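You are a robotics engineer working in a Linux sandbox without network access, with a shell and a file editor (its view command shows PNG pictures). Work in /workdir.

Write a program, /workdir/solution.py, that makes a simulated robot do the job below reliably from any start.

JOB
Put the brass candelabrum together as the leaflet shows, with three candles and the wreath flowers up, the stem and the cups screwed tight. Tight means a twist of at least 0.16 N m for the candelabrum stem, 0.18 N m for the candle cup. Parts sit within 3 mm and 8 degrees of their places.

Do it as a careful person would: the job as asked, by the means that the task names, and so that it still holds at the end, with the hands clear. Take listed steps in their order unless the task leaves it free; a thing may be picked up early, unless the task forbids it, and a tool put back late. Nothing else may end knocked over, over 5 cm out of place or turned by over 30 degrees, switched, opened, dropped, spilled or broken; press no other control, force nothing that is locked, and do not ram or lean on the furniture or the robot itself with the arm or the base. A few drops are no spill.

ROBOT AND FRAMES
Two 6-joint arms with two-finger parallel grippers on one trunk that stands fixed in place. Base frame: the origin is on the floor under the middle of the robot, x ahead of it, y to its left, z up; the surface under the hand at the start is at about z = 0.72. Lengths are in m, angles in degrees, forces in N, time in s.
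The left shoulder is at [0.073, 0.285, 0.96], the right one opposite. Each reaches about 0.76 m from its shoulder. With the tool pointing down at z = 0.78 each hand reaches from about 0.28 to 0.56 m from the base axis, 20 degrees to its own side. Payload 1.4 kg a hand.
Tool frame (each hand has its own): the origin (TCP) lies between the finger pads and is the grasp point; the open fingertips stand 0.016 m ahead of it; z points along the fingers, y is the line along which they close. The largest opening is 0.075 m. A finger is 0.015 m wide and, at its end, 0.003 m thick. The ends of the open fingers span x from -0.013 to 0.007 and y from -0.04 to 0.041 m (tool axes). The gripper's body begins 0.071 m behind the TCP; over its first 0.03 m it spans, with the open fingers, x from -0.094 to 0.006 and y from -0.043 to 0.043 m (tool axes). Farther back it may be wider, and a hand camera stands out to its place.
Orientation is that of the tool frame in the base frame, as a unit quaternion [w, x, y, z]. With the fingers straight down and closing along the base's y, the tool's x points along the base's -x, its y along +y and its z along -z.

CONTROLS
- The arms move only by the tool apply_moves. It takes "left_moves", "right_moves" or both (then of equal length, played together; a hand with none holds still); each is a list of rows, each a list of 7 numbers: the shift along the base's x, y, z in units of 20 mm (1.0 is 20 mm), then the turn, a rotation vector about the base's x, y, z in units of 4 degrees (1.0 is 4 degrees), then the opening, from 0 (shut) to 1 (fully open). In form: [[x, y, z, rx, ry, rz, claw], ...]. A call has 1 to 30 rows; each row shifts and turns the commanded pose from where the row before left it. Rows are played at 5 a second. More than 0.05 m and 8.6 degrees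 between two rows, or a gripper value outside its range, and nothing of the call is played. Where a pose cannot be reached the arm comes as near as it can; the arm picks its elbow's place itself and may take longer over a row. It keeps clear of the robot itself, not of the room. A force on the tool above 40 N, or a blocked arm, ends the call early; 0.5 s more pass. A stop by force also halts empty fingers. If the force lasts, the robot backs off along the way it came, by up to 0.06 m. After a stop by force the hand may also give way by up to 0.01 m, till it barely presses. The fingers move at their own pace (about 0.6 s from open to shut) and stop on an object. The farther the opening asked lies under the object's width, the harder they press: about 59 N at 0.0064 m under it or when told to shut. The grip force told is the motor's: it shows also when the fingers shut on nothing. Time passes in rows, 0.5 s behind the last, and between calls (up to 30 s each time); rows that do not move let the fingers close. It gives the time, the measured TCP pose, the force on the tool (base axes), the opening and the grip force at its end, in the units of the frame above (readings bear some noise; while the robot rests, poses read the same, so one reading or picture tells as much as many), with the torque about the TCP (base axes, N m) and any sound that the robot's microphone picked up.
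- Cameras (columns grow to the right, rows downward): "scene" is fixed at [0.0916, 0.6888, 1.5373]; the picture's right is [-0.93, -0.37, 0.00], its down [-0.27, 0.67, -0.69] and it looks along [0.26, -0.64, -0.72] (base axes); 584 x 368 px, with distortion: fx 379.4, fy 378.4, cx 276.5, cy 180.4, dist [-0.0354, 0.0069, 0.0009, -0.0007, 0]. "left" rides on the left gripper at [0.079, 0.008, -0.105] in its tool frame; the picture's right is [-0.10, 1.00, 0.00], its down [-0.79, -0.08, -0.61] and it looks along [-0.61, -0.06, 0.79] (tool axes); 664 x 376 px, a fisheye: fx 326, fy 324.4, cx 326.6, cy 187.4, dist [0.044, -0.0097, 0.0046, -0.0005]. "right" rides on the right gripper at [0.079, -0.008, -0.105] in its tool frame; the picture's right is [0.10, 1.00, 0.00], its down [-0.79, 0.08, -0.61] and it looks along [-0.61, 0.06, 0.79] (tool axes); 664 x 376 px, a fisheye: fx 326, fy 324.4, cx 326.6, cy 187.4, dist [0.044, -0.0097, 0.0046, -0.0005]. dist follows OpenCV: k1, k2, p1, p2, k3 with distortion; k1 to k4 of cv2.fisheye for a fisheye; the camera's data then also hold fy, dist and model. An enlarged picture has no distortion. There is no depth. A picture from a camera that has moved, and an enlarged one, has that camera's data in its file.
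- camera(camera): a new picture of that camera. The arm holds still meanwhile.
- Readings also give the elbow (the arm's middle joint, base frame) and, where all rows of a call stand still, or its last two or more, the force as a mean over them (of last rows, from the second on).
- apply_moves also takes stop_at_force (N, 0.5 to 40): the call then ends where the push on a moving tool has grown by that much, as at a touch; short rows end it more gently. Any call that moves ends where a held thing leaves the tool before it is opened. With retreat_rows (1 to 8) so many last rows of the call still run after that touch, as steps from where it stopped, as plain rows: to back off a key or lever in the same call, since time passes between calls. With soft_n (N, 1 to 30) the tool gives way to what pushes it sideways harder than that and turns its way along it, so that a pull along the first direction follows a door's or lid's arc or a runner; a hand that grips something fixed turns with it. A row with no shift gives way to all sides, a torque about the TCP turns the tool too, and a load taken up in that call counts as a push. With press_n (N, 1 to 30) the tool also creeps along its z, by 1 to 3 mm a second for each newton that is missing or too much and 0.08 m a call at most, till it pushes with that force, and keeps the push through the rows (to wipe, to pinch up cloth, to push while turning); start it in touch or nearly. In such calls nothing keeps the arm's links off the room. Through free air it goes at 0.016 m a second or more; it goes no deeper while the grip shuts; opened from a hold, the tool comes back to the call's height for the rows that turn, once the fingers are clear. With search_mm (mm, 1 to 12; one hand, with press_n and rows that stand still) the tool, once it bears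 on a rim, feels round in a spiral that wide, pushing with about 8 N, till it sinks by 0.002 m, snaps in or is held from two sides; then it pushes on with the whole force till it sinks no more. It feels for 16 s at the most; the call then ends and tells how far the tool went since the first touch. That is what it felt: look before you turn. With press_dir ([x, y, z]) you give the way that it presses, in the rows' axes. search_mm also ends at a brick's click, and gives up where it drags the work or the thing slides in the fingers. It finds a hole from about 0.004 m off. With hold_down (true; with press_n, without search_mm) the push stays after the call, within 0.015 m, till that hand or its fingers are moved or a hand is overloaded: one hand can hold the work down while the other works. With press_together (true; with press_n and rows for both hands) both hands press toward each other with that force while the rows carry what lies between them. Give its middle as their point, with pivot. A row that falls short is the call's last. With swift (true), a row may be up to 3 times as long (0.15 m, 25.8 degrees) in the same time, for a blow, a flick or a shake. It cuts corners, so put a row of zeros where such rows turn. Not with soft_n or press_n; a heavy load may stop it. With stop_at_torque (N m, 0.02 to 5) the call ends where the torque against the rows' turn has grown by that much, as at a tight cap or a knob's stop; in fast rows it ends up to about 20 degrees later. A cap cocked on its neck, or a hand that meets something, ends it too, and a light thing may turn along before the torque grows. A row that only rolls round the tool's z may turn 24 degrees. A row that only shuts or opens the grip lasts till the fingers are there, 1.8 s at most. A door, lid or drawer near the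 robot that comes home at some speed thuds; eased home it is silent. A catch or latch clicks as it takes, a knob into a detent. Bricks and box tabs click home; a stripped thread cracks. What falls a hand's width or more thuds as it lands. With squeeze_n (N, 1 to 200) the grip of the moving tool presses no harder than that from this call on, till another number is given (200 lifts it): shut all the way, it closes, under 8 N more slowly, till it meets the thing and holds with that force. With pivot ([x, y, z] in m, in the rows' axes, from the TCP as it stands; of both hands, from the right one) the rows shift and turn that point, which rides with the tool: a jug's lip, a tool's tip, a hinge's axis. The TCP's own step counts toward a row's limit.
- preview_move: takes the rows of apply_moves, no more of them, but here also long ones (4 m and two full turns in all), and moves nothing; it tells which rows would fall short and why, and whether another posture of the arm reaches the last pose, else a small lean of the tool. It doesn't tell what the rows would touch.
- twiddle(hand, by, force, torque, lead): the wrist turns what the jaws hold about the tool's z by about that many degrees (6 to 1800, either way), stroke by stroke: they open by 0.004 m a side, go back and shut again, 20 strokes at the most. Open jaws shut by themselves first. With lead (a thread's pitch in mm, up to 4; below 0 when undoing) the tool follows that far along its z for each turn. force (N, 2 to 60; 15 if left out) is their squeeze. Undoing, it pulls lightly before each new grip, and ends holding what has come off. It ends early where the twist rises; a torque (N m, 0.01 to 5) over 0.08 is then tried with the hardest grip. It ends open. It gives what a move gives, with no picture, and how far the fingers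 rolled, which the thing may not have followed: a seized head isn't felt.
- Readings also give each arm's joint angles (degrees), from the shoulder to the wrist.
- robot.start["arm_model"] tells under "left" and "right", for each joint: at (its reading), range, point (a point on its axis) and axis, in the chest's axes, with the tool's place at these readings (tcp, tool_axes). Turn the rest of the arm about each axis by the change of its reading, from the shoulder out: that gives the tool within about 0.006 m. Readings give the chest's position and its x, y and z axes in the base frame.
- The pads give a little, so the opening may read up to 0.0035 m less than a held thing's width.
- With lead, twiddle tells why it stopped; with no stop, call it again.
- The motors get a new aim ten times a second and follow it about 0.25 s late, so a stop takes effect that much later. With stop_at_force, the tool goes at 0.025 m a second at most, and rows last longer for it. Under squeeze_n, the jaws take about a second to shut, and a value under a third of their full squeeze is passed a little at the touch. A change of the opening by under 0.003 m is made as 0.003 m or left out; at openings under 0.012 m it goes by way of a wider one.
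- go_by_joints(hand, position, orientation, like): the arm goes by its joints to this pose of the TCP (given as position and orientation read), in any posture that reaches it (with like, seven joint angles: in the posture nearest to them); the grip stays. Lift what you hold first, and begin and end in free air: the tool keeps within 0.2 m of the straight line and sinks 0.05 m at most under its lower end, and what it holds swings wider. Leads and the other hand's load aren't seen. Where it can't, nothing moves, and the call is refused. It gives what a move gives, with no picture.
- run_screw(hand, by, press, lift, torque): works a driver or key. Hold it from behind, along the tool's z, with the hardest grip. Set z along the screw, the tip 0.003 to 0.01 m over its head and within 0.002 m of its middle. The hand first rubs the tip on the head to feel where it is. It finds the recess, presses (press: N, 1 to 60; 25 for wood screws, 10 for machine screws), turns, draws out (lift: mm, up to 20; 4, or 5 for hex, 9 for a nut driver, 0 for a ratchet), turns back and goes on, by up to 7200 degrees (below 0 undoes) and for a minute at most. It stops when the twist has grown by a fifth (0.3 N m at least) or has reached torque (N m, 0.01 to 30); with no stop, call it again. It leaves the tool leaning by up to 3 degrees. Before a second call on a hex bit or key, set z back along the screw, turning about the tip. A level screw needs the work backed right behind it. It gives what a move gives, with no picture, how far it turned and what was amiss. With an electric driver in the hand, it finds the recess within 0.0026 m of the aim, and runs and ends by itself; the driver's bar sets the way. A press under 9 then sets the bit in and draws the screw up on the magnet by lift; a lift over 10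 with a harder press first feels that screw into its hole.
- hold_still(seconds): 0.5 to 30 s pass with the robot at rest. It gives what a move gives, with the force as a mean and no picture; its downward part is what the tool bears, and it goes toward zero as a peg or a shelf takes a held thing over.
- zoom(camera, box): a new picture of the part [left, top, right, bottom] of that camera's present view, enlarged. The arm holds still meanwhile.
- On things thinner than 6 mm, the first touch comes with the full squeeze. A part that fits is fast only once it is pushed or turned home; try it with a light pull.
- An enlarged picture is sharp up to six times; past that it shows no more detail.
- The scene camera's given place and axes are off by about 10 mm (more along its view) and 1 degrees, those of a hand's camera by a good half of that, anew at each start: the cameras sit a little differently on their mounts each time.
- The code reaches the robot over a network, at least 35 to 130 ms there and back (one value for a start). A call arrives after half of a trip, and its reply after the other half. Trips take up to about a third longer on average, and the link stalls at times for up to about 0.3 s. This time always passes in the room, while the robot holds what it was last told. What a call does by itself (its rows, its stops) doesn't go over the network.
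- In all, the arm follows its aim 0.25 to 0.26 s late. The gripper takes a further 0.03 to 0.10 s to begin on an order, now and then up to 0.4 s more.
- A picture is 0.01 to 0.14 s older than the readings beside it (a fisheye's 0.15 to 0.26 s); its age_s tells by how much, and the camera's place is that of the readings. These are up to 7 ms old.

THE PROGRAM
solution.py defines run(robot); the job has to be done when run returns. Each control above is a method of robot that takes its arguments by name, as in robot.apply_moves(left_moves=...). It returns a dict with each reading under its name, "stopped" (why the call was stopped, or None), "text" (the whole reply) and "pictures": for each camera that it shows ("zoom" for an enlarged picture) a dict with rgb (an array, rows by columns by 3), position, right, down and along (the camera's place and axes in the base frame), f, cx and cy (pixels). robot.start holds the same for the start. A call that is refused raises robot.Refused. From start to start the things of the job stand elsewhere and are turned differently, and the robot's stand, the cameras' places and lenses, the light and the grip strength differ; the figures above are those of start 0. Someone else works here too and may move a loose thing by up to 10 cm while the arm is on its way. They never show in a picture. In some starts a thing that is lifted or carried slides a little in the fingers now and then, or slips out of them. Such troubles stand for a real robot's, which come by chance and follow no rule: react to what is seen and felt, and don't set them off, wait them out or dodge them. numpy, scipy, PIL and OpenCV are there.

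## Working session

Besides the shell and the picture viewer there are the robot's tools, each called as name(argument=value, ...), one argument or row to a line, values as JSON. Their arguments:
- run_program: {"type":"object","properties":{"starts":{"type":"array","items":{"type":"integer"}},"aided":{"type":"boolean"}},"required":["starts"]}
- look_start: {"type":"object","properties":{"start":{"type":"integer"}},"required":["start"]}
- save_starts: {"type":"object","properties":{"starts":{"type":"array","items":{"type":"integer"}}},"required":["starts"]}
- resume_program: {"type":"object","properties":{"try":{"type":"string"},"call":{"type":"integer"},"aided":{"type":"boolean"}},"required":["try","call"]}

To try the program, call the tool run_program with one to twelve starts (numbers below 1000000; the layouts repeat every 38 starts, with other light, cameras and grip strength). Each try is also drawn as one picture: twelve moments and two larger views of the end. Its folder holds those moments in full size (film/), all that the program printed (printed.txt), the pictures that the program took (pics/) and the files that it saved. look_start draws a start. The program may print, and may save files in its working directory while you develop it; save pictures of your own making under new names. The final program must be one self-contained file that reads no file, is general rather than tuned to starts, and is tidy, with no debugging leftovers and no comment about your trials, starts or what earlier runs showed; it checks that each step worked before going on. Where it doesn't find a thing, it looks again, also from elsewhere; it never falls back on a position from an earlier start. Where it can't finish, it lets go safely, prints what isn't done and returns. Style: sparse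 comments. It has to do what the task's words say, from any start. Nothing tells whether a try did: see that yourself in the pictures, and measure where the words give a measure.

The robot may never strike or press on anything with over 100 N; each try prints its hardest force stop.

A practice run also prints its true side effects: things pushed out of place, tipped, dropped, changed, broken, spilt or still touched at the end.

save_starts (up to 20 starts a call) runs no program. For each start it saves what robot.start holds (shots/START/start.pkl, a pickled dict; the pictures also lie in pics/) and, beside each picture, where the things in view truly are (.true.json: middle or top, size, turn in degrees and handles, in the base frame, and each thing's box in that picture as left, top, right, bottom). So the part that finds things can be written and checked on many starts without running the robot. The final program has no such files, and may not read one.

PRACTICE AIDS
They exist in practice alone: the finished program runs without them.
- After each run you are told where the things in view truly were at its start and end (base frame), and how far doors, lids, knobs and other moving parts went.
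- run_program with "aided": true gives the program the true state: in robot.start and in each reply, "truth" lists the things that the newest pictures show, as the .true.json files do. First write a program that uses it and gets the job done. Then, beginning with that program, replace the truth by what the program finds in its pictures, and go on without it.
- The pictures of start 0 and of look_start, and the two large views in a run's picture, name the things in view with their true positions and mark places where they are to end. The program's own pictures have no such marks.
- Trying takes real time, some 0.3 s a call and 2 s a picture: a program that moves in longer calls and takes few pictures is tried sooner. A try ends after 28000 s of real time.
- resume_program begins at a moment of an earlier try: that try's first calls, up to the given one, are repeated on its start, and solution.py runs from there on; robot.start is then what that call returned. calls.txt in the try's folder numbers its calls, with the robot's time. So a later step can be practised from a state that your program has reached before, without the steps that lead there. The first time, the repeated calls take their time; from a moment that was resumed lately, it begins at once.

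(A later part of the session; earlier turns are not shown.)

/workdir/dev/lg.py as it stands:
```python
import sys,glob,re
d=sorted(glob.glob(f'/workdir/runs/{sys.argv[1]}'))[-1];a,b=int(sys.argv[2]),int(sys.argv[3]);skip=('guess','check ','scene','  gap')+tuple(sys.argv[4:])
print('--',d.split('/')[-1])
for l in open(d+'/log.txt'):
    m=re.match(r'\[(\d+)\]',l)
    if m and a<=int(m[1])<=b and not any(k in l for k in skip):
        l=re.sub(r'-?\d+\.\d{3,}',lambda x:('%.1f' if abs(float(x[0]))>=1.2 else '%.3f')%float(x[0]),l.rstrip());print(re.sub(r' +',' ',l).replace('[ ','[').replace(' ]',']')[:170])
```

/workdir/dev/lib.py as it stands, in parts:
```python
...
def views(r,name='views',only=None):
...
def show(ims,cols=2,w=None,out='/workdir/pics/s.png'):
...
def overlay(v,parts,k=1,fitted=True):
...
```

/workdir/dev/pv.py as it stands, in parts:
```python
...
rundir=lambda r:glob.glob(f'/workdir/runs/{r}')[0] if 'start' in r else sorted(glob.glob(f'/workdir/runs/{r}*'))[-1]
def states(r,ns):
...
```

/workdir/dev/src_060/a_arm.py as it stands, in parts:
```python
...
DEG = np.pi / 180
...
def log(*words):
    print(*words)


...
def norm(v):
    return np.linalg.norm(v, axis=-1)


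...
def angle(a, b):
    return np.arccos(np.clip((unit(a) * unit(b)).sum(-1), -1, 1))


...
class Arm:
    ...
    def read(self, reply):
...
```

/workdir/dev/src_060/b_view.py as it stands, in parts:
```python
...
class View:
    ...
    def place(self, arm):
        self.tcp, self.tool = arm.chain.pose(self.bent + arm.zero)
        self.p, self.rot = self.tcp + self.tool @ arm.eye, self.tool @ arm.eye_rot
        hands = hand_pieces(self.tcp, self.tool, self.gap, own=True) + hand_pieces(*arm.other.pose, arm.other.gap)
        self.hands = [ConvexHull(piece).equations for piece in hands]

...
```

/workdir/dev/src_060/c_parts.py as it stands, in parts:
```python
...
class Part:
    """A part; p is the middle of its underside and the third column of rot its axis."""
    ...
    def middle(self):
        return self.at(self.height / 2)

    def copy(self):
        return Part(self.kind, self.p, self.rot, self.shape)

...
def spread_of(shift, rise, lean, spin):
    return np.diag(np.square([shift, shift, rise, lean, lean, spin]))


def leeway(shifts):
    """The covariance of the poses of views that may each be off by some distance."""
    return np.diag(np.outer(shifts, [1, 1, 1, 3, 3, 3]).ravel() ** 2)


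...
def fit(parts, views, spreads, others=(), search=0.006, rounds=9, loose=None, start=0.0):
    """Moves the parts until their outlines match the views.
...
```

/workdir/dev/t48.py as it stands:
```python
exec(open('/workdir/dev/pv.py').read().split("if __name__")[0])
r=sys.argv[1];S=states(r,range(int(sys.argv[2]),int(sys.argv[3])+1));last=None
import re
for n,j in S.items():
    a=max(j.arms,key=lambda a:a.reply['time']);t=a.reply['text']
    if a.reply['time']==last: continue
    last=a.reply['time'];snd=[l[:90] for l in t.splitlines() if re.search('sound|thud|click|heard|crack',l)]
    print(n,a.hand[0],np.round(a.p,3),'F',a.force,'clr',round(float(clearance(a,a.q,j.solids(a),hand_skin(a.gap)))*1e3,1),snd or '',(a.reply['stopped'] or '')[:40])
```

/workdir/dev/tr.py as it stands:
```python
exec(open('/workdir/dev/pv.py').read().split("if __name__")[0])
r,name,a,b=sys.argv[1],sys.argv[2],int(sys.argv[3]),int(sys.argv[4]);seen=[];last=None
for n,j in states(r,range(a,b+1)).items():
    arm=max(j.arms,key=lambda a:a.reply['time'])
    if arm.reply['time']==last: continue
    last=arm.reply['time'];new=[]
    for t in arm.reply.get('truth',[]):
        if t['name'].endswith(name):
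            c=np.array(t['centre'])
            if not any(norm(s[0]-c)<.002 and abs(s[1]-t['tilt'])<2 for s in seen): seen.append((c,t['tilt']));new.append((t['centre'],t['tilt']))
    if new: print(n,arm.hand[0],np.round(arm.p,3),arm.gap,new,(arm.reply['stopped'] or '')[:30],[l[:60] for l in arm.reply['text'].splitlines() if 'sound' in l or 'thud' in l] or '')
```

run_program(
  starts=[9,12,13,14,15,16],
  aided=true,
)

```text
start 9: the program ran to its end; ended at 1597 s after 719 calls; force stops 0; side effects: none; picture: runs/061_start9/film.png
truly, at the start (base frame, m): candelabrum foot middle [0.424, -0.037, 0.738], turned -155.0 degrees; box wreath middle [0.259, 0.118, 0.73], turned 83.0 degrees; cross arm middle [0.452, 0.234, 0.771], turned -39.0 degrees; drip pan middle [0.379, -0.198, 0.726], turned 30.0 degrees; table candle middle [0.502, -0.194, 0.783], turned -104.0 degrees; drip pan middle [0.252, -0.453, 0.726], turned 108.0 degrees; table candle middle [0.485, -0.267, 0.783], turned -104.0 degrees; drip pan middle [0.231, -0.135, 0.726], turned -86.0 degrees; table candle middle [0.467, -0.34, 0.783], turned -104.0 degrees; candelabrum stem middle [0.244, -0.03, 0.734], turned 105.0 degrees; candle cup middle [0.439, -0.415, 0.734], turned -118.0 degrees; candle cup middle [0.295, -0.135, 0.734], turned 70.0 degrees; candle cup middle [0.227, -0.347, 0.734], turned 80.0 degrees; drip pan board middle [0.325, -0.309, 0.731], turned -91.0 degrees; candle block middle [0.485, -0.267, 0.733], turned -104.0 degrees; branch stand middle [0.452, 0.234, 0.759], turned -129.0 degrees
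truly, at the end (base frame, m): candelabrum foot middle [0.361, -0.024, 0.738], turned -155.0 degrees; box wreath middle [0.361, -0.022, 0.736], turned 123.0 degrees; cross arm middle [0.36, -0.023, 0.806], turned -70.0 degrees; drip pan middle [0.331, 0.059, 0.819], turned 49.0 degrees; table candle middle [0.33, 0.059, 0.888], turned -51.0 degrees; drip pan middle [0.392, -0.106, 0.819], turned 118.0 degrees; table candle middle [0.361, -0.024, 0.911], turned -63.0 degrees; drip pan middle [0.361, -0.024, 0.843], turned -56.0 degrees; table candle middle [0.391, -0.106, 0.887], turned -63.0 degrees; candelabrum stem middle [0.361, -0.024, 0.796], turned 41.0 degrees; candle cup middle [0.391, -0.106, 0.834], turned 20.0 degrees; candle cup middle [0.361, -0.024, 0.858], turned 115.0 degrees; candle cup middle [0.33, 0.059, 0.834], turned -110.0 degrees; grooved post middle [0.32, 0.52, 0.784], turned 0.0 degrees; drip pan board middle [0.325, -0.309, 0.731], turned -91.0 degrees; grooved post middle [0.32, 0.58, 0.784], turned 90.0 degrees
LEFT []

start 12: the program ran to its end; ended at 1586 s after 701 calls; force stops 0; side effects: none; picture: runs/061_start12/film.png
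truly, at the start (base frame, m): candelabrum foot middle [0.384, -0.026, 0.738], turned -93.0 degrees; box wreath middle [0.367, 0.132, 0.73], turned -1.0 degrees; cross arm middle [0.349, 0.276, 0.771], turned -18.0 degrees; drip pan middle [0.287, -0.162, 0.728], turned 44.0 degrees; table candle middle [0.406, -0.278, 0.783], turned -92.0 degrees; drip pan middle [0.277, -0.389, 0.726], turned -142.0 degrees; table candle middle [0.404, -0.353, 0.783], turned -92.0 degrees; drip pan middle [0.246, -0.064, 0.726], turned 141.0 degrees; table candle middle [0.402, -0.427, 0.783], turned -92.0 degrees; candelabrum stem middle [0.56, 0.063, 0.734], turned 0.0 degrees; candle cup middle [0.53, -0.041, 0.734], turned 93.0 degrees; candle cup middle [0.463, -0.16, 0.734], turned 108.0 degrees; candle cup middle [0.251, -0.272, 0.734], turned -54.0 degrees; drip pan board middle [0.33, -0.277, 0.731], turned -90.0 degrees; candle block middle [0.404, -0.352, 0.733], turned -92.0 degrees; branch stand middle [0.349, 0.276, 0.759], turned -108.0 degrees
truly, at the end (base frame, m): candelabrum foot middle [0.384, -0.025, 0.738], turned -92.0 degrees; box wreath middle [0.385, -0.024, 0.736], turned 26.0 degrees; cross arm middle [0.383, -0.024, 0.806], turned -61.0 degrees; drip pan middle [0.384, -0.025, 0.843], turned 26.0 degrees; table candle middle [0.341, 0.053, 0.888], turned -42.0 degrees; drip pan middle [0.425, -0.102, 0.819], turned -167.0 degrees; table candle middle [0.425, -0.102, 0.888], turned -51.0 degrees; drip pan middle [0.341, 0.053, 0.819], turned 88.0 degrees; table candle middle [0.384, -0.025, 0.911], turned -33.0 degrees; candelabrum stem middle [0.384, -0.025, 0.796], turned 133.0 degrees; candle cup middle [0.384, -0.025, 0.858], turned 103.0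 degrees; candle cup middle [0.341, 0.053, 0.834], turned -130.0 degrees; candle cup middle [0.425, -0.102, 0.834], turned 178.0 degrees; grooved post middle [0.32, 0.52, 0.784], turned 0.0 degrees; grooved post middle [0.32, 0.58, 0.784], turned 90.0 degrees; drip pan board middle [0.33, -0.277, 0.731], turned -90.0 degrees
LEFT []

start 13: the program ran to its end; ended at 257 s after 132 calls; force stops 0; side effects: none; picture: runs/061_start13/film.png
truly, at the start (base frame, m): candelabrum foot middle [0.477, 0.238, 0.738], turned 0.0 degrees; box wreath middle [0.659, 0.165, 0.73], turned -161.0 degrees; cross arm middle [0.56, 0.487, 0.771], turned 10.0 degrees; drip pan middle [0.372, 0.092, 0.726], turned -41.0 degrees; table candle middle [0.604, -0.051, 0.783], turned -79.0 degrees; drip pan middle [0.36, -0.078, 0.726], turned 34.0 degrees; table candle middle [0.618, -0.124, 0.783], turned -79.0 degrees; drip pan middle [0.383, -0.233, 0.726], turned 127.0 degrees; table candle middle [0.632, -0.198, 0.783], turned -79.0 degrees; candelabrum stem middle [0.469, 0.399, 0.734], turned -1.0 degrees; candle cup middle [0.527, 0.066, 0.734], turned 98.0 degrees; candle cup middle [0.485, -0.348, 0.734], turned 139.0 degrees; candle cup middle [0.571, -0.324, 0.734], turned -39.0 degrees; drip pan board middle [0.46, -0.195, 0.731], turned -90.0 degrees; candle block middle [0.618, -0.124, 0.733], turned -79.0 degrees; branch stand middle [0.56, 0.487, 0.759], turned -80.0 degrees
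truly, at the end (base frame, m): candelabrum foot middle [0.474, 0.239, 0.738], turned 0.0 degrees; box wreath middle [0.659, 0.165, 0.73], turned -161.0 degrees; cross arm middle [0.56, 0.487, 0.771], turned 10.0 degrees; drip pan middle [0.372, 0.092, 0.726], turned -41.0 degrees; table candle middle [0.604, -0.051, 0.783], turned -79.0 degrees; drip pan middle [0.36, -0.078, 0.726], turned 34.0 degrees; table candle middle [0.618, -0.124, 0.783], turned -79.0 degrees; drip pan middle [0.383, -0.233, 0.726], turned 127.0 degrees; table candle middle [0.632, -0.198, 0.783], turned -79.0 degrees; candelabrum stem middle [0.469, 0.399, 0.734], turned -1.0 degrees; candle cup middle [0.527, 0.066, 0.734], turned 98.0 degrees; candle cup middle [0.485, -0.348, 0.734], turned 139.0 degrees; candle cup middle [0.571, -0.324, 0.734], turned -39.0 degrees; fork middle [0.296, -0.551, 0.766], turned 0.0 degrees; drip pan board middle [0.46, -0.195, 0.731], turned -90.0 degrees; branch stand middle [0.56, 0.487, 0.759], turned -80.0 degrees

start 14: the program ran to its end; ended at 1684 s after 776 calls; force stops 0; side effects: none; picture: runs/061_start14/film.png
truly, at the start (base frame, m): candelabrum foot middle [0.444, 0.098, 0.738], turned 91.0 degrees; box wreath middle [0.327, 0.274, 0.73], turned 128.0 degrees; cross arm middle [0.364, 0.495, 0.771], turned 4.0 degrees; drip pan middle [0.359, -0.231, 0.726], turned 147.0 degrees; table candle middle [0.472, -0.104, 0.783], turned -78.0 degrees; drip pan middle [0.267, 0.065, 0.726], turned 37.0 degrees; table candle middle [0.487, -0.177, 0.783], turned -78.0 degrees; drip pan middle [0.389, -0.113, 0.726], turned -149.0 degrees; table candle middle [0.502, -0.251, 0.783], turned -78.0 degrees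; candelabrum stem middle [0.532, 0.272, 0.734], turned -91.0 degrees; candle cup middle [0.219, -0.055, 0.734], turned 153.0 degrees; candle cup middle [0.34, 0.105, 0.734], turned 179.0 degrees; candle cup middle [0.228, -0.231, 0.734], turned 71.0 degrees; drip pan board middle [0.298, -0.192, 0.731], turned -89.0 degrees; candle block middle [0.487, -0.177, 0.733], turned -78.0 degrees; rattle leaflet middle [0.671, -0.16, 0.853], turned 90.0 degrees
truly, at the end (base frame, m): candelabrum foot middle [0.361, 0.006, 0.738], turned 91.0 degrees; box wreath middle [0.362, 0.005, 0.736], turned 146.0 degrees; cross arm middle [0.361, 0.006, 0.806], turned -89.0 degrees; drip pan middle [0.361, 0.006, 0.843], turned 175.0 degrees; table candle middle [0.363, -0.082, 0.888], turned -64.0 degrees; drip pan middle [0.36, 0.093, 0.819], turned 41.0 degrees; table candle middle [0.359, 0.093, 0.888], turned -51.0 degrees; drip pan middle [0.363, -0.082, 0.819], turned -136.0 degrees; table candle middle [0.361, 0.006, 0.912], turned -28.0 degrees; candelabrum stem middle [0.361, 0.006, 0.796], turned 102.0 degrees; candle cup middle [0.363, -0.082, 0.834], turned -102.0 degrees; candle cup middle [0.361, 0.006, 0.858], turned 104.0 degrees; candle cup middle [0.359, 0.094, 0.834], turned 91.0 degrees; fork middle [0.146, -0.551, 0.766], turned 0.0 degrees; branch stand middle [0.363, 0.494, 0.759], turned -86.0 degrees; grooved post middle [0.32, 0.62, 0.784], turned 0.0 degrees
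LEFT []

start 15: the program ran to its end; ended at 1491 s after 675 calls; force stops 0; side effects: none; picture: runs/061_start15/film.png
truly, at the start (base frame, m): candelabrum foot middle [0.503, 0.011, 0.738], turned 123.0 degrees; box wreath middle [0.399, 0.183, 0.73], turned -175.0 degrees; cross arm middle [0.488, 0.375, 0.771], turned -14.0 degrees; drip pan middle [0.463, -0.299, 0.726], turned -33.0 degrees; table candle middle [0.549, -0.249, 0.783], turned -86.0 degrees; drip pan middle [0.32, -0.058, 0.726], turned -15.0 degrees; table candle middle [0.554, -0.324, 0.783], turned -86.0 degrees; drip pan middle [0.395, -0.471, 0.726], turned 25.0 degrees; table candle middle [0.559, -0.399, 0.783], turned -86.0 degrees; candelabrum stem middle [0.527, 0.188, 0.734], turned -44.0 degrees; candle cup middle [0.321, -0.362, 0.734], turned 112.0 degrees; candle cup middle [0.425, -0.143, 0.734], turned 49.0 degrees; candle cup middle [0.315, -0.141, 0.734], turned 155.0 degrees; fork middle [0.245, -0.651, 0.766], turned 0.0 degrees; drip pan board middle [0.41, -0.304, 0.731], turned -88.0 degrees; branch stand middle [0.488, 0.375, 0.759], turned -104.0 degrees
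truly, at the end (base frame, m): candelabrum foot middle [0.362, 0.043, 0.738], turned 121.0 degrees; box wreath middle [0.362, 0.043, 0.736], turned -156.0 degrees; cross arm middle [0.361, 0.044, 0.806], turned -62.0 degrees; drip pan middle [0.362, 0.042, 0.843], turned 21.0 degrees; table candle middle [0.32, 0.121, 0.888], turned -37.0 degrees; drip pan middle [0.32, 0.121, 0.819], turned -17.0 degrees; table candle middle [0.403, -0.034, 0.887], turned -40.0 degrees; drip pan middle [0.404, -0.034, 0.819], turned 54.0 degrees; table candle middle [0.361, 0.043, 0.911], turned -26.0 degrees; candelabrum stem middle [0.362, 0.043, 0.796], turned -54.0 degrees; candle cup middle [0.32, 0.121, 0.834], turned -112.0 degrees; candle cup middle [0.403, -0.034, 0.834], turned -53.0 degrees; candle cup middle [0.362, 0.043, 0.858], turned -141.0 degrees; grooved post middle [0.42, 0.52, 0.784], turned 0.0 degrees; drip pan board middle [0.41, -0.304, 0.731], turned -88.0 degrees; grooved post middle [0.42, 0.58, 0.784], turned 90.0 degrees
LEFT []

start 16: the program ran to its end; ended at 2016 s after 884 calls; force stops 0; side effects: none; picture: runs/061_start16/film.png
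truly, at the start (base frame, m): candelabrum foot middle [0.355, 0.082, 0.738], turned -98.0 degrees; box wreath middle [0.53, 0.221, 0.73], turned 88.0 degrees; cross arm middle [0.405, 0.518, 0.771], turned 18.0 degrees; drip pan middle [0.541, -0.322, 0.726], turned -135.0 degrees; table candle middle [0.482, -0.046, 0.783], turned -96.0 degrees; drip pan middle [0.388, -0.093, 0.735], turned -109.0 degrees; table candle middle [0.475, -0.121, 0.783], turned -96.0 degrees; drip pan middle [0.29, -0.279, 0.726], turned 145.0 degrees; table candle middle [0.467, -0.196, 0.783], turned -96.0 degrees; candelabrum stem middle [0.539, 0.37, 0.734], turned 141.0 degrees; candle cup middle [0.474, 0.053, 0.734], turned -47.0 degrees; candle cup middle [0.274, -0.042, 0.734], turned 116.0 degrees; candle cup middle [0.552, 0.061, 0.734], turned 117.0 degrees; drip pan board middle [0.37, -0.157, 0.731], turned -86.0 degrees; candle block middle [0.475, -0.121, 0.733], turned -96.0 degrees; branch stand middle [0.405, 0.518, 0.759], turned -72.0 degrees
truly, at the end (base frame, m): candelabrum foot middle [0.332, 0.057, 0.738], turned -99.0 degrees; box wreath middle [0.333, 0.056, 0.736], turned 35.0 degrees; cross arm middle [0.332, 0.057, 0.806], turned -88.0 degrees; drip pan middle [0.329, 0.145, 0.819], turned -62.0 degrees; table candle middle [0.328, 0.145, 0.888], turned -85.0 degrees; drip pan middle [0.332, 0.056, 0.843], turned 1.0 degrees; table candle middle [0.332, 0.057, 0.911], turned -66.0 degrees; drip pan middle [0.336, -0.031, 0.819], turned 136.0 degrees; table candle middle [0.335, -0.031, 0.888], turned -65.0 degrees; candelabrum stem middle [0.332, 0.057, 0.796], turned 40.0 degrees; candle cup middle [0.336, -0.031, 0.834], turned 53.0 degrees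; candle cup middle [0.332, 0.057, 0.858], turned 99.0 degrees; candle cup middle [0.329, 0.145, 0.834], turned 85.0 degrees; fork middle [0.196, -0.501, 0.766], turned 0.0 degrees; branch stand middle [0.405, 0.517, 0.759], turned -72.0 degrees; grooved post middle [0.37, 0.67, 0.784], turned 0.0 degrees
LEFT []
```

```bash
cd /workdir && python3 dev/lg.py 061_start13 59 140 check guess | cut -c1-330 | tail -40; tail -12 runs/061_start13/log.txt | cut -c1-200; grep -H "setback" runs/061_*/log.txt | cut -c1-160; python3 dev/t49.py '061*' | cut -c1-170 | head -20
```

```text
-- 061_start13
[60] calibration 3412 3775 0.145
[60] left [0.85 0.27 -0.07 0.67 -0.15 1.24] [1.7 0.1 2.1] [-0.18 0.18 -0.13]
[60] right [-1.22 -0.18 0.59 2.43 -0.82 2.76] [-2.9 -0.8 -3.7] [-0.17 0.16 0.3]
[60] left [0.07 -0.4 -0.17 0.2 0.01 -0.12] [0.3 0.2 -0.8] [-0.02 0.07 0.01]
[60] right [-0.24 -0.23 -0.2 0.35 0.09 -0.03] [0.1 0.1 -1.7] [0.04 0.06 -0.01]
[60] spot [0.471 0.229 0.72] 69.0 [[0.414 -0.01 0.72]] [5.2]
[64] poses [0.98] [(array([0., 0., 1.]), np.float64(0.738))]
[64] refine foot 1 0.98 [-0.175 0.610 -0.046] [0. 0. 1.]
[65] pick foot left [-0.660 1.103 -0.360] tilt 10.0 [0.007 -0. 0.043]
[68] !! setback ('foot', 0) the foot slipped out
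[132] candelabrum 0.96 [-30.7 5.3 -67.2]
[132] File "solution.py", line 1640, in perched
[132] wall {'apply_moves': (75, 155), 'camera': (56, 69), 'zoom': (1, 1)} rows 832 compute 101
[132] candelabrum 0.96 [-30.7088   5.2531 -67.1943]
[132]   File "solution.py", line 1640, in perched
    place = self.place_of(kind, stud)
  File "solution.py", line 1682, in place_of
    return self.base(stud).p + self.base(stud).rot @ seat(kind, stud)
                                                     ~~~~^^^^^^^^^^^^
  File "solution.py", line 1559, in seat
    return X * SPAN * stud + Z * (HEIGHTS[kind] - 0.121 * abs(stud))
                                  ~~~~~~~^^^^^^
KeyError: 'foot'

[132] wall {'apply_moves': (75, 155), 'camera': (56, 69), 'zoom': (1, 1)} rows 832 compute 101
runs/061_start13/log.txt:[68] !! setback ('foot', 0) the foot slipped out
runs/061_start14/log.txt:[91] !! setback ('stem', 0) the pan slipped out
runs/061_start16/log.txt:[129] !! setback ('stem', 0) the pan slipped out
runs/061_start16/log.txt:[449] !! setback ('pan', 0) the pan slipped out
runs/061_start9/log.txt:[483] !! setback ('cup', -1) the cup is not where it was
061_start12 303 drip pan [[0.429, -0.101, 0.835], [0.338, 0.051, 0.818]] -> [0.338 0.051 0.827] 4 hand [ 0.43 -0.11  0.83]
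061_start12 306 drip pan [[0.428, -0.102, 0.825], [0.338, 0.051, 0.827]] -> [0.339 0.052 0.819] 0 hand [ 0.43 -0.11  0.85]
061_start14 391 drip pan [[0.362, 0.095, 0.835], [0.361, -0.082, 0.819]] -> [ 0.362 -0.082  0.827] 4 hand [0.35 0.09 0.84]
061_start14 394 drip pan [[0.361, 0.095, 0.825], [0.362, -0.082, 0.827]] -> [ 0.363 -0.082  0.819] 0 hand [0.35 0.09 0.85]
061_start14 398 drip pan [[0.358, 0.095, 0.835], [0.363, -0.082, 0.819]] -> [ 0.363 -0.082  0.827] 4 hand [0.35 0.09 0.84]
061_start14 401 drip pan [[0.356, 0.096, 0.825], [0.363, -0.082, 0.827]] -> [ 0.363 -0.082  0.819] 0 hand [0.35 0.1  0.85]
061_start15 276 drip pan [[0.316, 0.12, 0.818], [0.405, -0.032, 0.834]] -> [0.317 0.121 0.827] 5 hand [ 0.4  -0.04  0.83]
061_start15 279 drip pan [[0.317, 0.121, 0.827], [0.404, -0.033, 0.824]] -> [0.319 0.122 0.819] 0 hand [ 0.39 -0.04  0.85]
061_start16 129 drip pan [[0.391, -0.092, 0.777]] -> [ 0.41  -0.026  0.726] 180 hand [0.42 0.01 0.82]
```

```bash
cd /workdir && cat > /tmp/a.py <<'E'
__name__='x';exec(open('dev/pv.py').read())
for r,n,k in (('061_start13',68,'foot'),('061_start14',91,'drip pan'),('061_start16',129,'drip pan'),('061_start16',449,'drip pan'),('060_start6',420,'cup'),('060_start6',651,'table candle')):
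    S=states(r,range(n-3,n+3));print(r,k)
    hand=[a.hand for a in S[n-1].arms if a.part][0]
    for m,j in S.items():
        a=j.arms[hand=='right'];t=min([t for t in a.reply['truth'] if t['name'].endswith(k)],key=lambda t:norm(np.array(t['centre'])-S[n-1].arms[hand=='right'].p),default=None)
        print('  ',m,a.reply['time'],np.round(a.p,3),a.gap,a.grip_force,t and (t['centre'],t['tilt']),(a.reply['stopped'] or '')[:70],a.hold and round(angle(a.hold.axis,-Z)/DEG))
E
python3 /tmp/a.py; grep -c "^\[[0-9]*\]   gap" runs/06[01]_*/log.txt
```

```text
061_start13 foot
   65 143.1 [0.47  0.231 0.763] 0.0281 0.0 ([0.477, 0.238, 0.738], 0)  None
   66 144.3 [0.47  0.23  0.763] 0.007 56.1 ([0.477, 0.238, 0.738], 0)  None
   67 145.6 [0.47  0.23  0.763] 0.007 55.4 ([0.477, 0.238, 0.738], 0)  10
   68 147.7 [0.492 0.227 0.829] 0.0 42.7 ([0.474, 0.239, 0.738], 0) stopped in row 6 (left hand): the held thing left the tool; the comman None
   69 148.7 [0.493 0.227 0.831] 0.0 42.7 ([0.474, 0.239, 0.738], 0)  None
   70 150.0 [0.493 0.227 0.831] 0.014 0.1 ([0.474, 0.239, 0.738], 0)  None
061_start14 drip pan
   88 196.9 [ 0.381 -0.115  0.738] 0.0681 0.1 ([0.389, -0.113, 0.726], 0)  None
   89 198.7 [ 0.381 -0.115  0.737] 0.0527 19.6 ([0.388, -0.113, 0.726], 0)  None
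   90 199.9 [ 0.381 -0.115  0.737] 0.0527 19.6 ([0.388, -0.113, 0.726], 0)  0
   91 201.9 [ 0.384 -0.113  0.779] 0.034 0.1 ([0.388, -0.113, 0.726], 0) stopped in row 6 (right hand): the held thing left the tool; the comma None
   92 201.9 [ 0.384 -0.113  0.779] 0.034 0.1 ([0.388, -0.113, 0.726], 0) stopped in row 6 (right hand): the held thing left the tool; the comma None
   93 203.8 [ 0.384 -0.113  0.779] 0.0 26.8 ([0.388, -0.113, 0.726], 0)  None
061_start16 drip pan
   126 297.4 [ 0.372 -0.097  0.745] 0.0517 18.2 ([0.389, -0.092, 0.734], 15)  None
   127 298.6 [ 0.372 -0.097  0.745] 0.0517 18.2 ([0.389, -0.092, 0.734], 15)  40
   128 300.4 [ 0.374 -0.098  0.788] 0.0517 18.3 ([0.391, -0.092, 0.777], 15)  40
   129 303.2 [0.421 0.012 0.819] 0.0241 0.0 ([0.41, -0.026, 0.726], 180) stopped in row 6 (left hand): the held thing left the tool; the comman None
   130 304.2 [0.421 0.012 0.819] 0.0082 0.0 ([0.41, -0.026, 0.726], 180)  None
   131 305.4 [0.421 0.012 0.819] 0.0218 0.1 ([0.41, -0.026, 0.726], 180)  None
061_start16 drip pan
   446 977.3 [ 0.397 -0.033  0.737] 0.0683 0.1 ([0.41, -0.026, 0.726], 180)  None
   447 979.7 [ 0.401 -0.029  0.74 ] 0.0483 18.4 ([0.413, -0.026, 0.726], 179)  None
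   448 980.9 [ 0.401 -0.029  0.74 ] 0.0483 18.3 ([0.413, -0.026, 0.726], 179)  171
   449 982.4 [ 0.4   -0.029  0.755] 0.0306 0.1 ([0.411, -0.027, 0.726], 180) stopped in row 4 (right hand): the held thing left the tool; the comma None
   450 982.4 [ 0.4   -0.029  0.755] 0.0306 0.1 ([0.411, -0.027, 0.726], 180) stopped in row 4 (right hand): the held thing left the tool; the comma None
   451 984.4 [ 0.4   -0.029  0.755] 0.0 46.2 ([0.411, -0.027, 0.726], 180)  None
060_start6 cup
   417 927.6 [0.284 0.088 0.737] 0.0437 0.2 ([0.286, 0.084, 0.734], 90)  None
   418 929.6 [0.284 0.088 0.737] 0.0278 20.2 ([0.284, 0.084, 0.734], 90)  None
   419 930.8 [0.284 0.088 0.737] 0.0278 20.9 ([0.284, 0.084, 0.734], 90)  69
   420 933.6 [0.287 0.083 0.772] 0.0 39.3 ([0.243, 0.078, 0.735], 90) stopped in row 6 (left hand): the held thing left the tool; the comman None
   421 934.6 [0.287 0.083 0.773] 0.0 39.6 ([0.243, 0.078, 0.735], 90)  None
   422 935.8 [0.287 0.083 0.773] 0.014 0.0 ([0.243, 0.078, 0.735], 90)  None
060_start6 table candle
   648 1505.1 [ 0.442 -0.048  0.948] 0.0257 20.4 ([0.442, -0.067, 0.908], 18)  73
   649 1511.4 [ 0.44  -0.063  0.949] 0.0262 21.2 ([0.44, -0.076, 0.909], 9)  73
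   650 1514.4 [ 0.44  -0.061  0.947] 0.0262 21.4 ([0.44, -0.074, 0.909], 11)  73
   651 1521.5 [ 0.351 -0.062  0.828] 0.0 26.5 ([0.462, -0.127, 0.783], 0) stopped in row 25 (right hand): the held thing left the tool; the comm None
   652 1521.5 [ 0.351 -0.062  0.828] 0.0 26.5 ([0.462, -0.127, 0.783], 0) stopped in row 25 (right hand): the held thing left the tool; the comm None
   653 1523.5 [ 0.35  -0.061  0.828] 0.0 26.5 ([0.462, -0.127, 0.783], 0)  None
runs/060_start0/log.txt:15
runs/060_start1/log.txt:17
runs/060_start28/log.txt:14
runs/060_start5/log.txt:17
runs/060_start6/log.txt:16
runs/060_start7/log.txt:15
runs/061_start12/log.txt:16
runs/061_start13/log.txt:1
runs/061_start14/log.txt:19
runs/061_start15/log.txt:15
runs/061_start16/log.txt:19
runs/061_start9/log.txt:15
```

```bash
cd /workdir && python3 dev/lg.py 060_start6 628 652 | cut -c1-200; python3 dev/tr.py 060_start6 "table candle" 630 651 | cut -c1-200
```

```text
-- 060_start6
[633] watch left [0.81 -0.55 -0.2] 1.51
[635] measure candle 2 [0.78 0.86 0.79] 7.9 sd [0.5 0.5 2.2] hold [1.4 -1. -0.8] [4.2 12.2 -1.6] base [-4.3 -1.5 -2.1] [-0.1 0.5 1.5]
[635] watch left [0.93 -0.26 -0.24] 1.26
[637] measure candle 3 [0.77 0.88 0.77] 5.1 sd [0.5 0.3 1.2] hold [4. -0.5 6.6] [0.2 0.2 -0.1] base [0.6 -0. 0.] [0.1 -0.1 -0.]
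[637] watch left [0.67 -0.7 -0.23] 1.37
[639] measure candle 4 [0.78 0.82 0.75] 5.2 sd [0.4 0.3 0.8] hold [1.9 -0.3 3.2] [0. -0. -0.] base [0.7 0.2 -0.2] [0.2 -0.1 0.]
[643] measure candle 2 [0.76 0.75 0.82] 17.5 sd [0.5 0.4 0.9] hold [1.8 -3. -10.1] [9.5 18.3 -4.4] base [-0.7 -0.1 -1.2] [-0.5 -0.3 -1.7]
[643] peck [0. 0.] [16.8 -13.8 18.8] [1.4 -4.1 9.7]
[648] measure candle 2 [0.6 0.76 0.73] 20.6 sd [0.8 0.6 0.8] hold [-2.8 -1.6 -9.3] [12.4 15.7 -9.2] base [0.9 -1.3 -4.] [0.2 -0.7 -1.9]
[648] peck [1. -1.] [19.4 -8.9 27.2] [3.6 -4.3 9.7]
[651] !! setback ('candle', 1) the candle slipped out
630 r [ 0.491 -0.188  0.847] 0.021 [([0.462, -0.127, 0.783], 0), ([0.481, -0.2, 0.803], 0), ([0.498, -0.273, 0.783], 0)]  
631 r [ 0.44  -0.071  0.954] 0.021 [([0.437, -0.086, 0.91], 5)]  
632 r [ 0.45  -0.06   0.953] 0.0215 [([0.444, -0.079, 0.909], 11)]  
640 r [ 0.438 -0.068  0.954] 0.0217 [([0.438, -0.084, 0.91], 5)]  
641 r [ 0.449 -0.053  0.95 ] 0.0231 [([0.445, -0.073, 0.908], 16)]  
644 r [ 0.447 -0.067  0.951] 0.0234 [([0.444, -0.081, 0.909], 6)]  
645 r [ 0.441 -0.059  0.951] 0.0246 [([0.441, -0.075, 0.909], 11)]  
646 r [ 0.442 -0.048  0.948] 0.0257 [([0.442, -0.067, 0.908], 18)]  
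649 r [ 0.44  -0.063  0.949] 0.0262 [([0.44, -0.076, 0.909], 9)]  
651 r [ 0.351 -0.062  0.828] 0.0 [([0.419, -0.185, 0.731], 90)] stopped in row 25 (right hand) ['heard: thud']
```

```bash
cd /workdir && cat > dev/t53.py <<'E'
# slides: true height/tilt of a held part against the hold noted at the pick
import sys;ARGS=sys.argv[1:];sys.argv=['']
__name__='x';exec(open('dev/pv.py').read())
N={'foot':'foot','stem':'stem','wreath':'wreath','cross':'cross arm','pan':'drip pan','cup':'cup','candle':'table candle'};cnt=collections.Counter()
for r in sorted(os.path.basename(d) for g in ARGS for d in glob.glob('runs/'+g+'*')):
    if not os.path.exists(rundir(r)+'/states.pkl'): continue
    cur={};
    for n,j in states(r,None).items():
        for a in j.arms:
            if a.part and 'truth' in a.reply:
                c=cur.setdefault(a.hand,dict(kind=a.part.kind,hold=a.hold.copy(),n=n,track=[],t=None))
                if c['t']==a.reply['time']: continue
                c['t']=a.reply['time'];m=Part(c['kind'],Z);m.place(c['hold'],*a.pose)
                t=min([t for t in a.reply['truth'] if t['name'].endswith(N[c['kind']])],key=lambda t:norm(np.array(t['centre'])-m.middle),default=None)
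                if t and norm(np.array(t['centre'])-m.middle)<.05: c['track'].append((n,(t['centre'][2]-m.middle[2])*1e3,t['tilt']-angle(m.axis,Z)/DEG))
            elif a.hand in cur:
                c=cur.pop(a.hand);T=np.array(c['track']);cnt[c['kind']]+=1
                if len(T)>1:
                    T[:,1:]-=T[0,1:]
                    if np.abs(T[:,1]).max()>4 or np.abs(T[:,2]).max()>7: print(r,c['kind'],c['n'],'tilt',round(angle(c['hold'].axis,-Z)/DEG),' '.join(f'{z:.0f}/{t:.0f}' for _,z,t in T[1:12]))
print(cnt)
E
python3 dev/t53.py 052 060 061
```

```text
052_start10 pan 362 tilt 30 0/-0 -2/16 -2/16 -2/2 -2/3 -2/2 -3/2 -1/2 -2/1 -1/1 -2/1
052_start10 cup 536 tilt 130 -1/-0 -5/0 -5/-0
052_start10 candle 674 tilt 41 -1/-0 -4/-0 -4/0 -3/-2 -4/-2 -4/-2
052_start2 pan 209 tilt 0 0/-0 0/9 0/9 0/-2 -0/-3 -0/-3
052_start3 stem 110 tilt 50 -0/-0 -5/1 -5/1 -5/0 -5/0 -5/1 -5/2 -5/1 -4/1 -5/-0
052_start3 candle 596 tilt 20 -0/-0 -4/-0 -4/1 -3/0 -3/0 -4/1
052_start6 pan 403 tilt 30 0/0 -1/7 -1/7 -1/3 -1/2 -1/1
052_start7 foot 67 tilt 20 -3/-0 -5/1 -3/-0
052_start7 cross 323 tilt 15 -1/-0 -4/1 -6/0 -6/1 -4/-0 -4/-0
052_start8 cup 331 tilt 45 -2/-1 -3/0 -3/-0 -4/1 -3/0 -3/-1 -4/0 -4/-0 -4/0 -3/-3 -4/-5
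060_start1 stem 113 tilt 50 0/-0 5/1 5/1 4/0 5/1 5/1 5/1 5/0 4/0 5/1 5/1
060_start1 cup 559 tilt 70 -0/-0 4/1 4/1 3/1 3/0 3/1 3/1 3/0 4/-1 4/-1
060_start1 cup 730 tilt 120 -0/0 -5/-0 -5/0 -6/1
060_start1 candle 807 tilt 20 -0/1 -4/-0 -4/0 -4/1 -4/1 -4/1
060_start28 cup 81 tilt 90 0/-0 -6/-1 -6/-0
060_start5 cup 614 tilt 85 0/-0 -3/1 -7/-0 -8/0
060_start5 cup 693 tilt 75 -1/0 4/4 3/4 3/4 4/2 4/1 3/1
060_start5 candle 754 tilt 20 0/-0 -5/1 -4/1 -5/-2 -4/-1 -5/-2
060_start5 candle 811 tilt 20 0/-0 -3/1 -4/1 -4/-1 -4/-1 -4/-1
060_start6 cup 83 tilt 70 -1/-1 -4/-1 -4/-1
060_start6 stem 99 tilt 65 1/-0 5/0 4/0 5/0 5/1 5/2
060_start6 pan 305 tilt 30 -0/0 -2/6 -2/8 -2/7 -2/-2 -2/-0 -2/-2 -2/-1 -2/-1 -2/-1
060_start6 cup 490 tilt 60 -2/-3 5/2 4/3 4/3 5/-1 4/-1 4/-2 5/-2 5/-1 4/-2 4/-1
060_start6 candle 629 tilt 20 -23/-0 -24/2 -23/7 -24/-10 -22/-3 -25/-31 -25/-27 -23/-22 -29/-50 -27/-49
060_start7 foot 67 tilt 20 -3/-0 -4/1 -3/1
060_start7 pan 82 tilt 0 -0/-0 4/0 4/0
060_start7 cross 196 tilt 15 -1/-0 -5/1 -5/1 -5/1 -5/1 -4/1
060_start7 cup 509 tilt 75 -1/0 4/2 4/1 4/1 4/0 5/-1 4/-1
060_start7 candle 668 tilt 21 -0/-0 -2/-0 -2/-0 -2/0 -2/-0 -1/-2 -0/-5 -1/-8 -2/-16 -2/-16 -2/-16
061_start14 pan 168 tilt 0 -0/1 5/-0 5/1
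061_start14 cross 321 tilt 0 -0/0 -4/-0 -4/2 -4/1 -4/1 -3/1
061_start14 candle 692 tilt 9 -1/-1 -3/-2 -4/-2 -4/-2 -4/-2 -4/-2
061_start14 candle 720 tilt 20 -0/-0 -3/1 -7/1 -6/0 -5/1 -5/0
061_start15 candle 576 tilt 20 -1/1 -2/1 -3/1 -4/-1 -3/0 -2/0 -4/-0 -3/0 -4/-0
061_start16 pan 415 tilt 20 -1/0 -4/0 -4/1 -4/1 -5/0 -4/1 -4/1
061_start16 pan 545 tilt 10 0/0 -3/1 -4/1 -4/-0 -3/-1 -3/-1 -4/-1
061_start9 cup 83 tilt 95 -0/-0 4/-1 3/-1
061_start9 cross 189 tilt 5 -1/0 -3/1 -3/1 -4/0 -3/0 -3/0
061_start9 candle 625 tilt 20 -1/-1 -4/1 -4/1 -4/-1 -4/-1 -4/-1
Counter({'cup': 75, 'pan': 68, 'candle': 46, 'stem': 21, 'wreath': 18, 'cross': 17, 'foot': 15})
```

```bash
cd /workdir && cat > /tmp/a.py <<'E'
__name__='x';exec(open('dev/pv.py').read())
import re
ims=[]
for r in ['060_start6','060_start7','061_start14']:
    L=open(rundir(r)+'/log.txt').read()
    picks=sorted({int(m[1]) for m in re.finditer(r'\[(\d+)\] pick candle',L)});ms=[int(m[1]) for m in re.finditer(r'\[(\d+)\]\s+measure candle',L)]
    ns=sorted({min(m for m in ms if m>p) for p in picks})
    V=views(r,only=lambda d:d['call'] in ns);S=states(r,[n-1 for n in ns])
    for n in ns:
        j=S[n-1];a=[a for a in j.arms if a.part][0];v=[v for v in V if v.call==n and v.hand==a.hand][0];part=a.part
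        out=[]
        for s in np.arange(0,.031,.006):
            t=Part('candle',part.p-part.axis*s,part.rot);m=fit([t],[v],[spread_of(.0015,.003,.03,1e-3)],loose=leeway([1e-5]));out.append(f'{m.shares[0]:.2f}@{(part.p-t.p)[2]*1e3:.0f}')
        print(r,n,round(angle(a.hold.axis,-Z)/DEG),*out);ims.append(overlay(v,[part],fitted=False))
show(ims[:8],4,400)
E
python3 /tmp/a.py
```

```text
060_start6 635 20 0.79@2 0.75@7 0.67@13 0.90@21 0.90@21 0.76@26
060_start6 728 20 0.84@-1 0.83@0 0.60@13 0.58@15 0.55@22 0.52@26
060_start6 753 40 0.92@-0 0.92@-0 0.61@15 0.62@17 0.64@21 0.62@25
060_start6 780 70 0.81@0 0.81@0 0.81@0 0.80@0 0.79@1 0.80@1
060_start7 648 40 0.94@-0 0.94@-0 0.66@16 0.65@18 0.62@23 0.59@26
060_start7 674 21 0.92@-1 0.69@6 0.60@11 0.57@15 0.56@18 0.54@21
060_start7 713 30 0.89@-1 0.90@-1 0.65@9 0.54@18 0.50@23 0.48@30
061_start14 698 9 0.77@5 0.67@10 0.66@10 0.49@15 0.41@20 0.46@26
061_start14 726 20 0.87@2 0.87@3 0.70@11 0.62@15 0.52@25 0.51@28
061_start14 751 20 0.88@-1 0.66@10 0.63@11 0.57@18 0.54@22 0.50@27
```

View /workdir/pics/s.png

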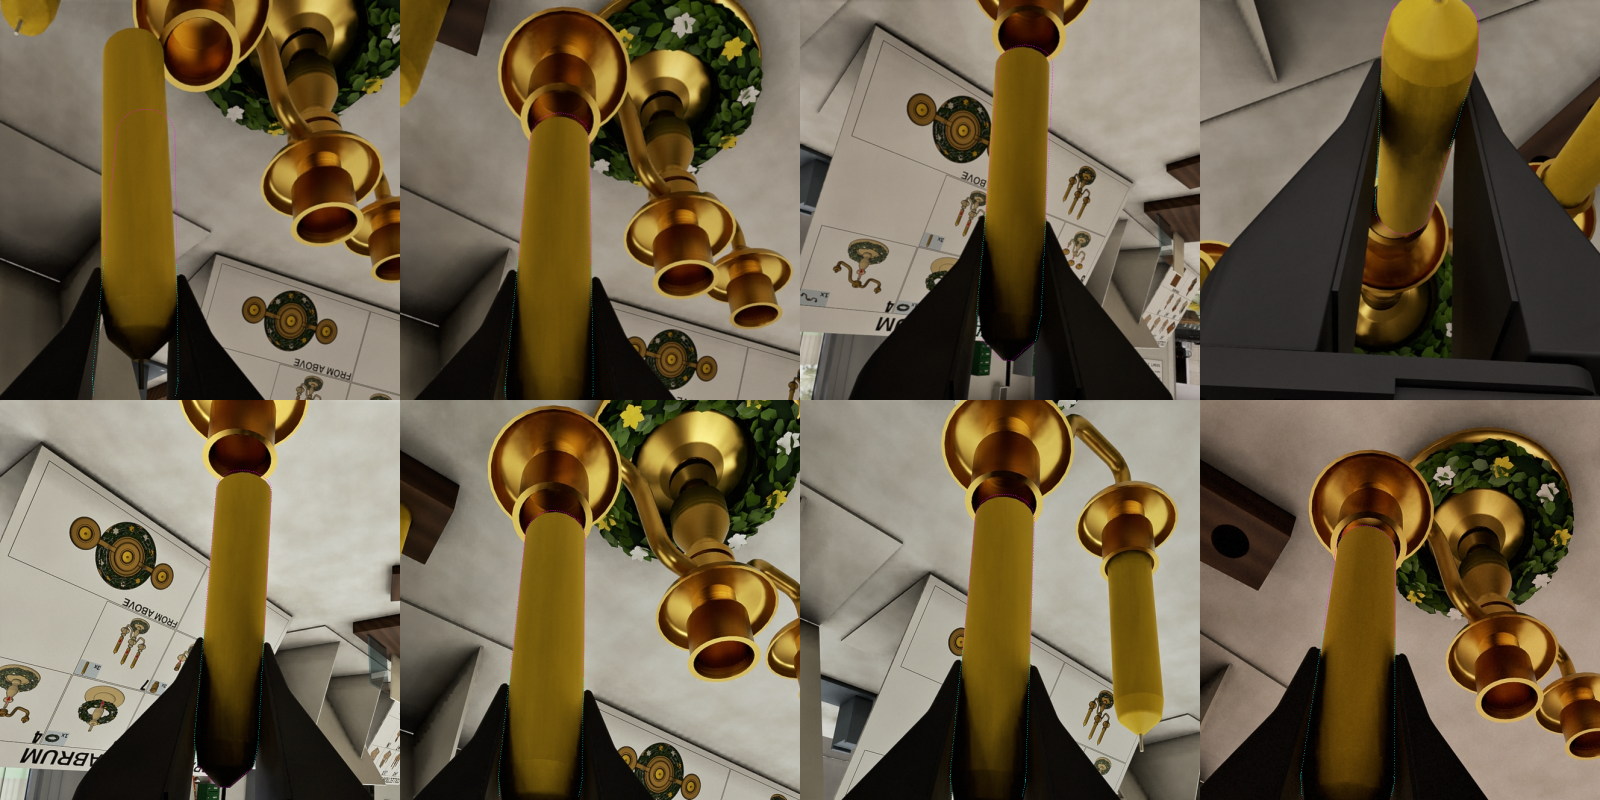

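```bash
cd /workdir && python3 dev/lg.py 061_start16 432 552 check guess scene | cut -c1-210; python3 dev/t48.py 061_start16 443 448;
```

```text
-- 061_start16
[434] measure pan 2 [0.92 0.86 0.98] 2.0 sd [0.3 0.2 0.4] hold [-1.4 -0.3 -0.6] [-0.5 0.3 0.2] base [0.3 0.2 0.9] [0. -0.2 -0.]
[434] sits pan [-0.313 -0.218 0.369] 0.6
[434] == done ('pan', -1)
[434] restage pan 0 [np.float64(1.26)] right None
[438] poses [0.94] [(array([-0.01, -0. , -1.]), np.float64(0.727))]
[438] watch right [0.36 -0.58 -0.73] 1.37
[440] watch right [0.41 0.74 -0.54] 1.34
[442] poses [0.95 0.23] [(array([-0., 0., -1.]), np.float64(0.727)), (array([-0. , 0.07, 1.]), np.float64(0.717))]
[442] refine pan 3 0.95 [3.1 -1.041 -0.478] [-0. 0. -1.]
[444] pick pan right [-1.3 -1.7 3.7] tilt 170.0 [-0.000 -0. 0.005]
[445] pick pan right [-0.811 -1.086 3.2] tilt 170.0 [-0.000 -0. 0.005]
[446] pick pan right [-0.304 -0.768 4.5] tilt 170.0 [-0.000 -0. 0.005]
[449] !! setback ('pan', 0) the pan slipped out
[514] candelabrum 0.8 [-0.006 -1.3 -0.812]
[514] watch right [0.52 0.39 -0.76] 1.12
[516] poses [0.97] [(array([-0., 0., -1.]), np.float64(0.728))]
[516] watch right [-0.26 0.75 -0.61] 1.48
[518] watch right [0.12 -0.67 -0.74] 1.61
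[521] poses [0.98 0.32] [(array([-0.01, 0. , -1.]), np.float64(0.728)), (array([-0. , -0.05, 1.]), np.float64(0.719))]
[521] refine pan 3 0.98 [-1.004 0.958 2.5] [-0.01 0. -1.]
[521] restage pan 0 [np.float64(1.94)] right None
[525] poses [0.93] [(array([-0.01, 0. , -1.]), np.float64(0.727))]
[525] watch right [0.33 -0.71 -0.62] 1.47
[527] watch right [0.65 0.54 -0.54] 1.38
[529] poses [0.94 0.24] [(array([-0., 0., -1.]), np.float64(0.727)), (array([-0.03, 0.01, 1.]), np.float64(0.718))]
[529] refine pan 3 0.94 [0.138 0.659 -0.829] [-0. 0. -1.]
[531] pick pan right [-2.3 -1.2 3.3] tilt 170.0 [-0.000 0. 0.005]
[532] pick pan right [-0.479 -0.296 3.4] tilt 170.0 [-0.000 0. 0.005]
[533] pick pan right [-0.682 -0.430 3.9] tilt 170.0 [-0.000 0. 0.005]
[536] meeting 449 119 (np.float64(0.840), np.int64(40231))
[542] over [0.977 -1.088 4.7] [-0.182 -0.051 0.982]
[543] pick pan left [-0.368 -0.070 -0.885] tilt 10.0 [-0.002 0. 0.015]
443 r [ 0.393 -0.032  0.775] F [-5.  -4.9 -0.1] clr 2.4  
444 r [ 0.396 -0.033  0.736] F [-3.2 -2.5  4.4] clr -1.6  
445 r [ 0.396 -0.033  0.736] F [-6.  -5.3  2.7] clr -2.0  
446 r [ 0.397 -0.033  0.737] F [ 7.8  7.6 -0.4] clr -2.4  
447 r [ 0.401 -0.029  0.74 ] F [-6.4 -4.8  1.5] clr -5.3  
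448 r [ 0.401 -0.029  0.74 ] F [-2.2 -1.2  1.3] clr 3.3  
```

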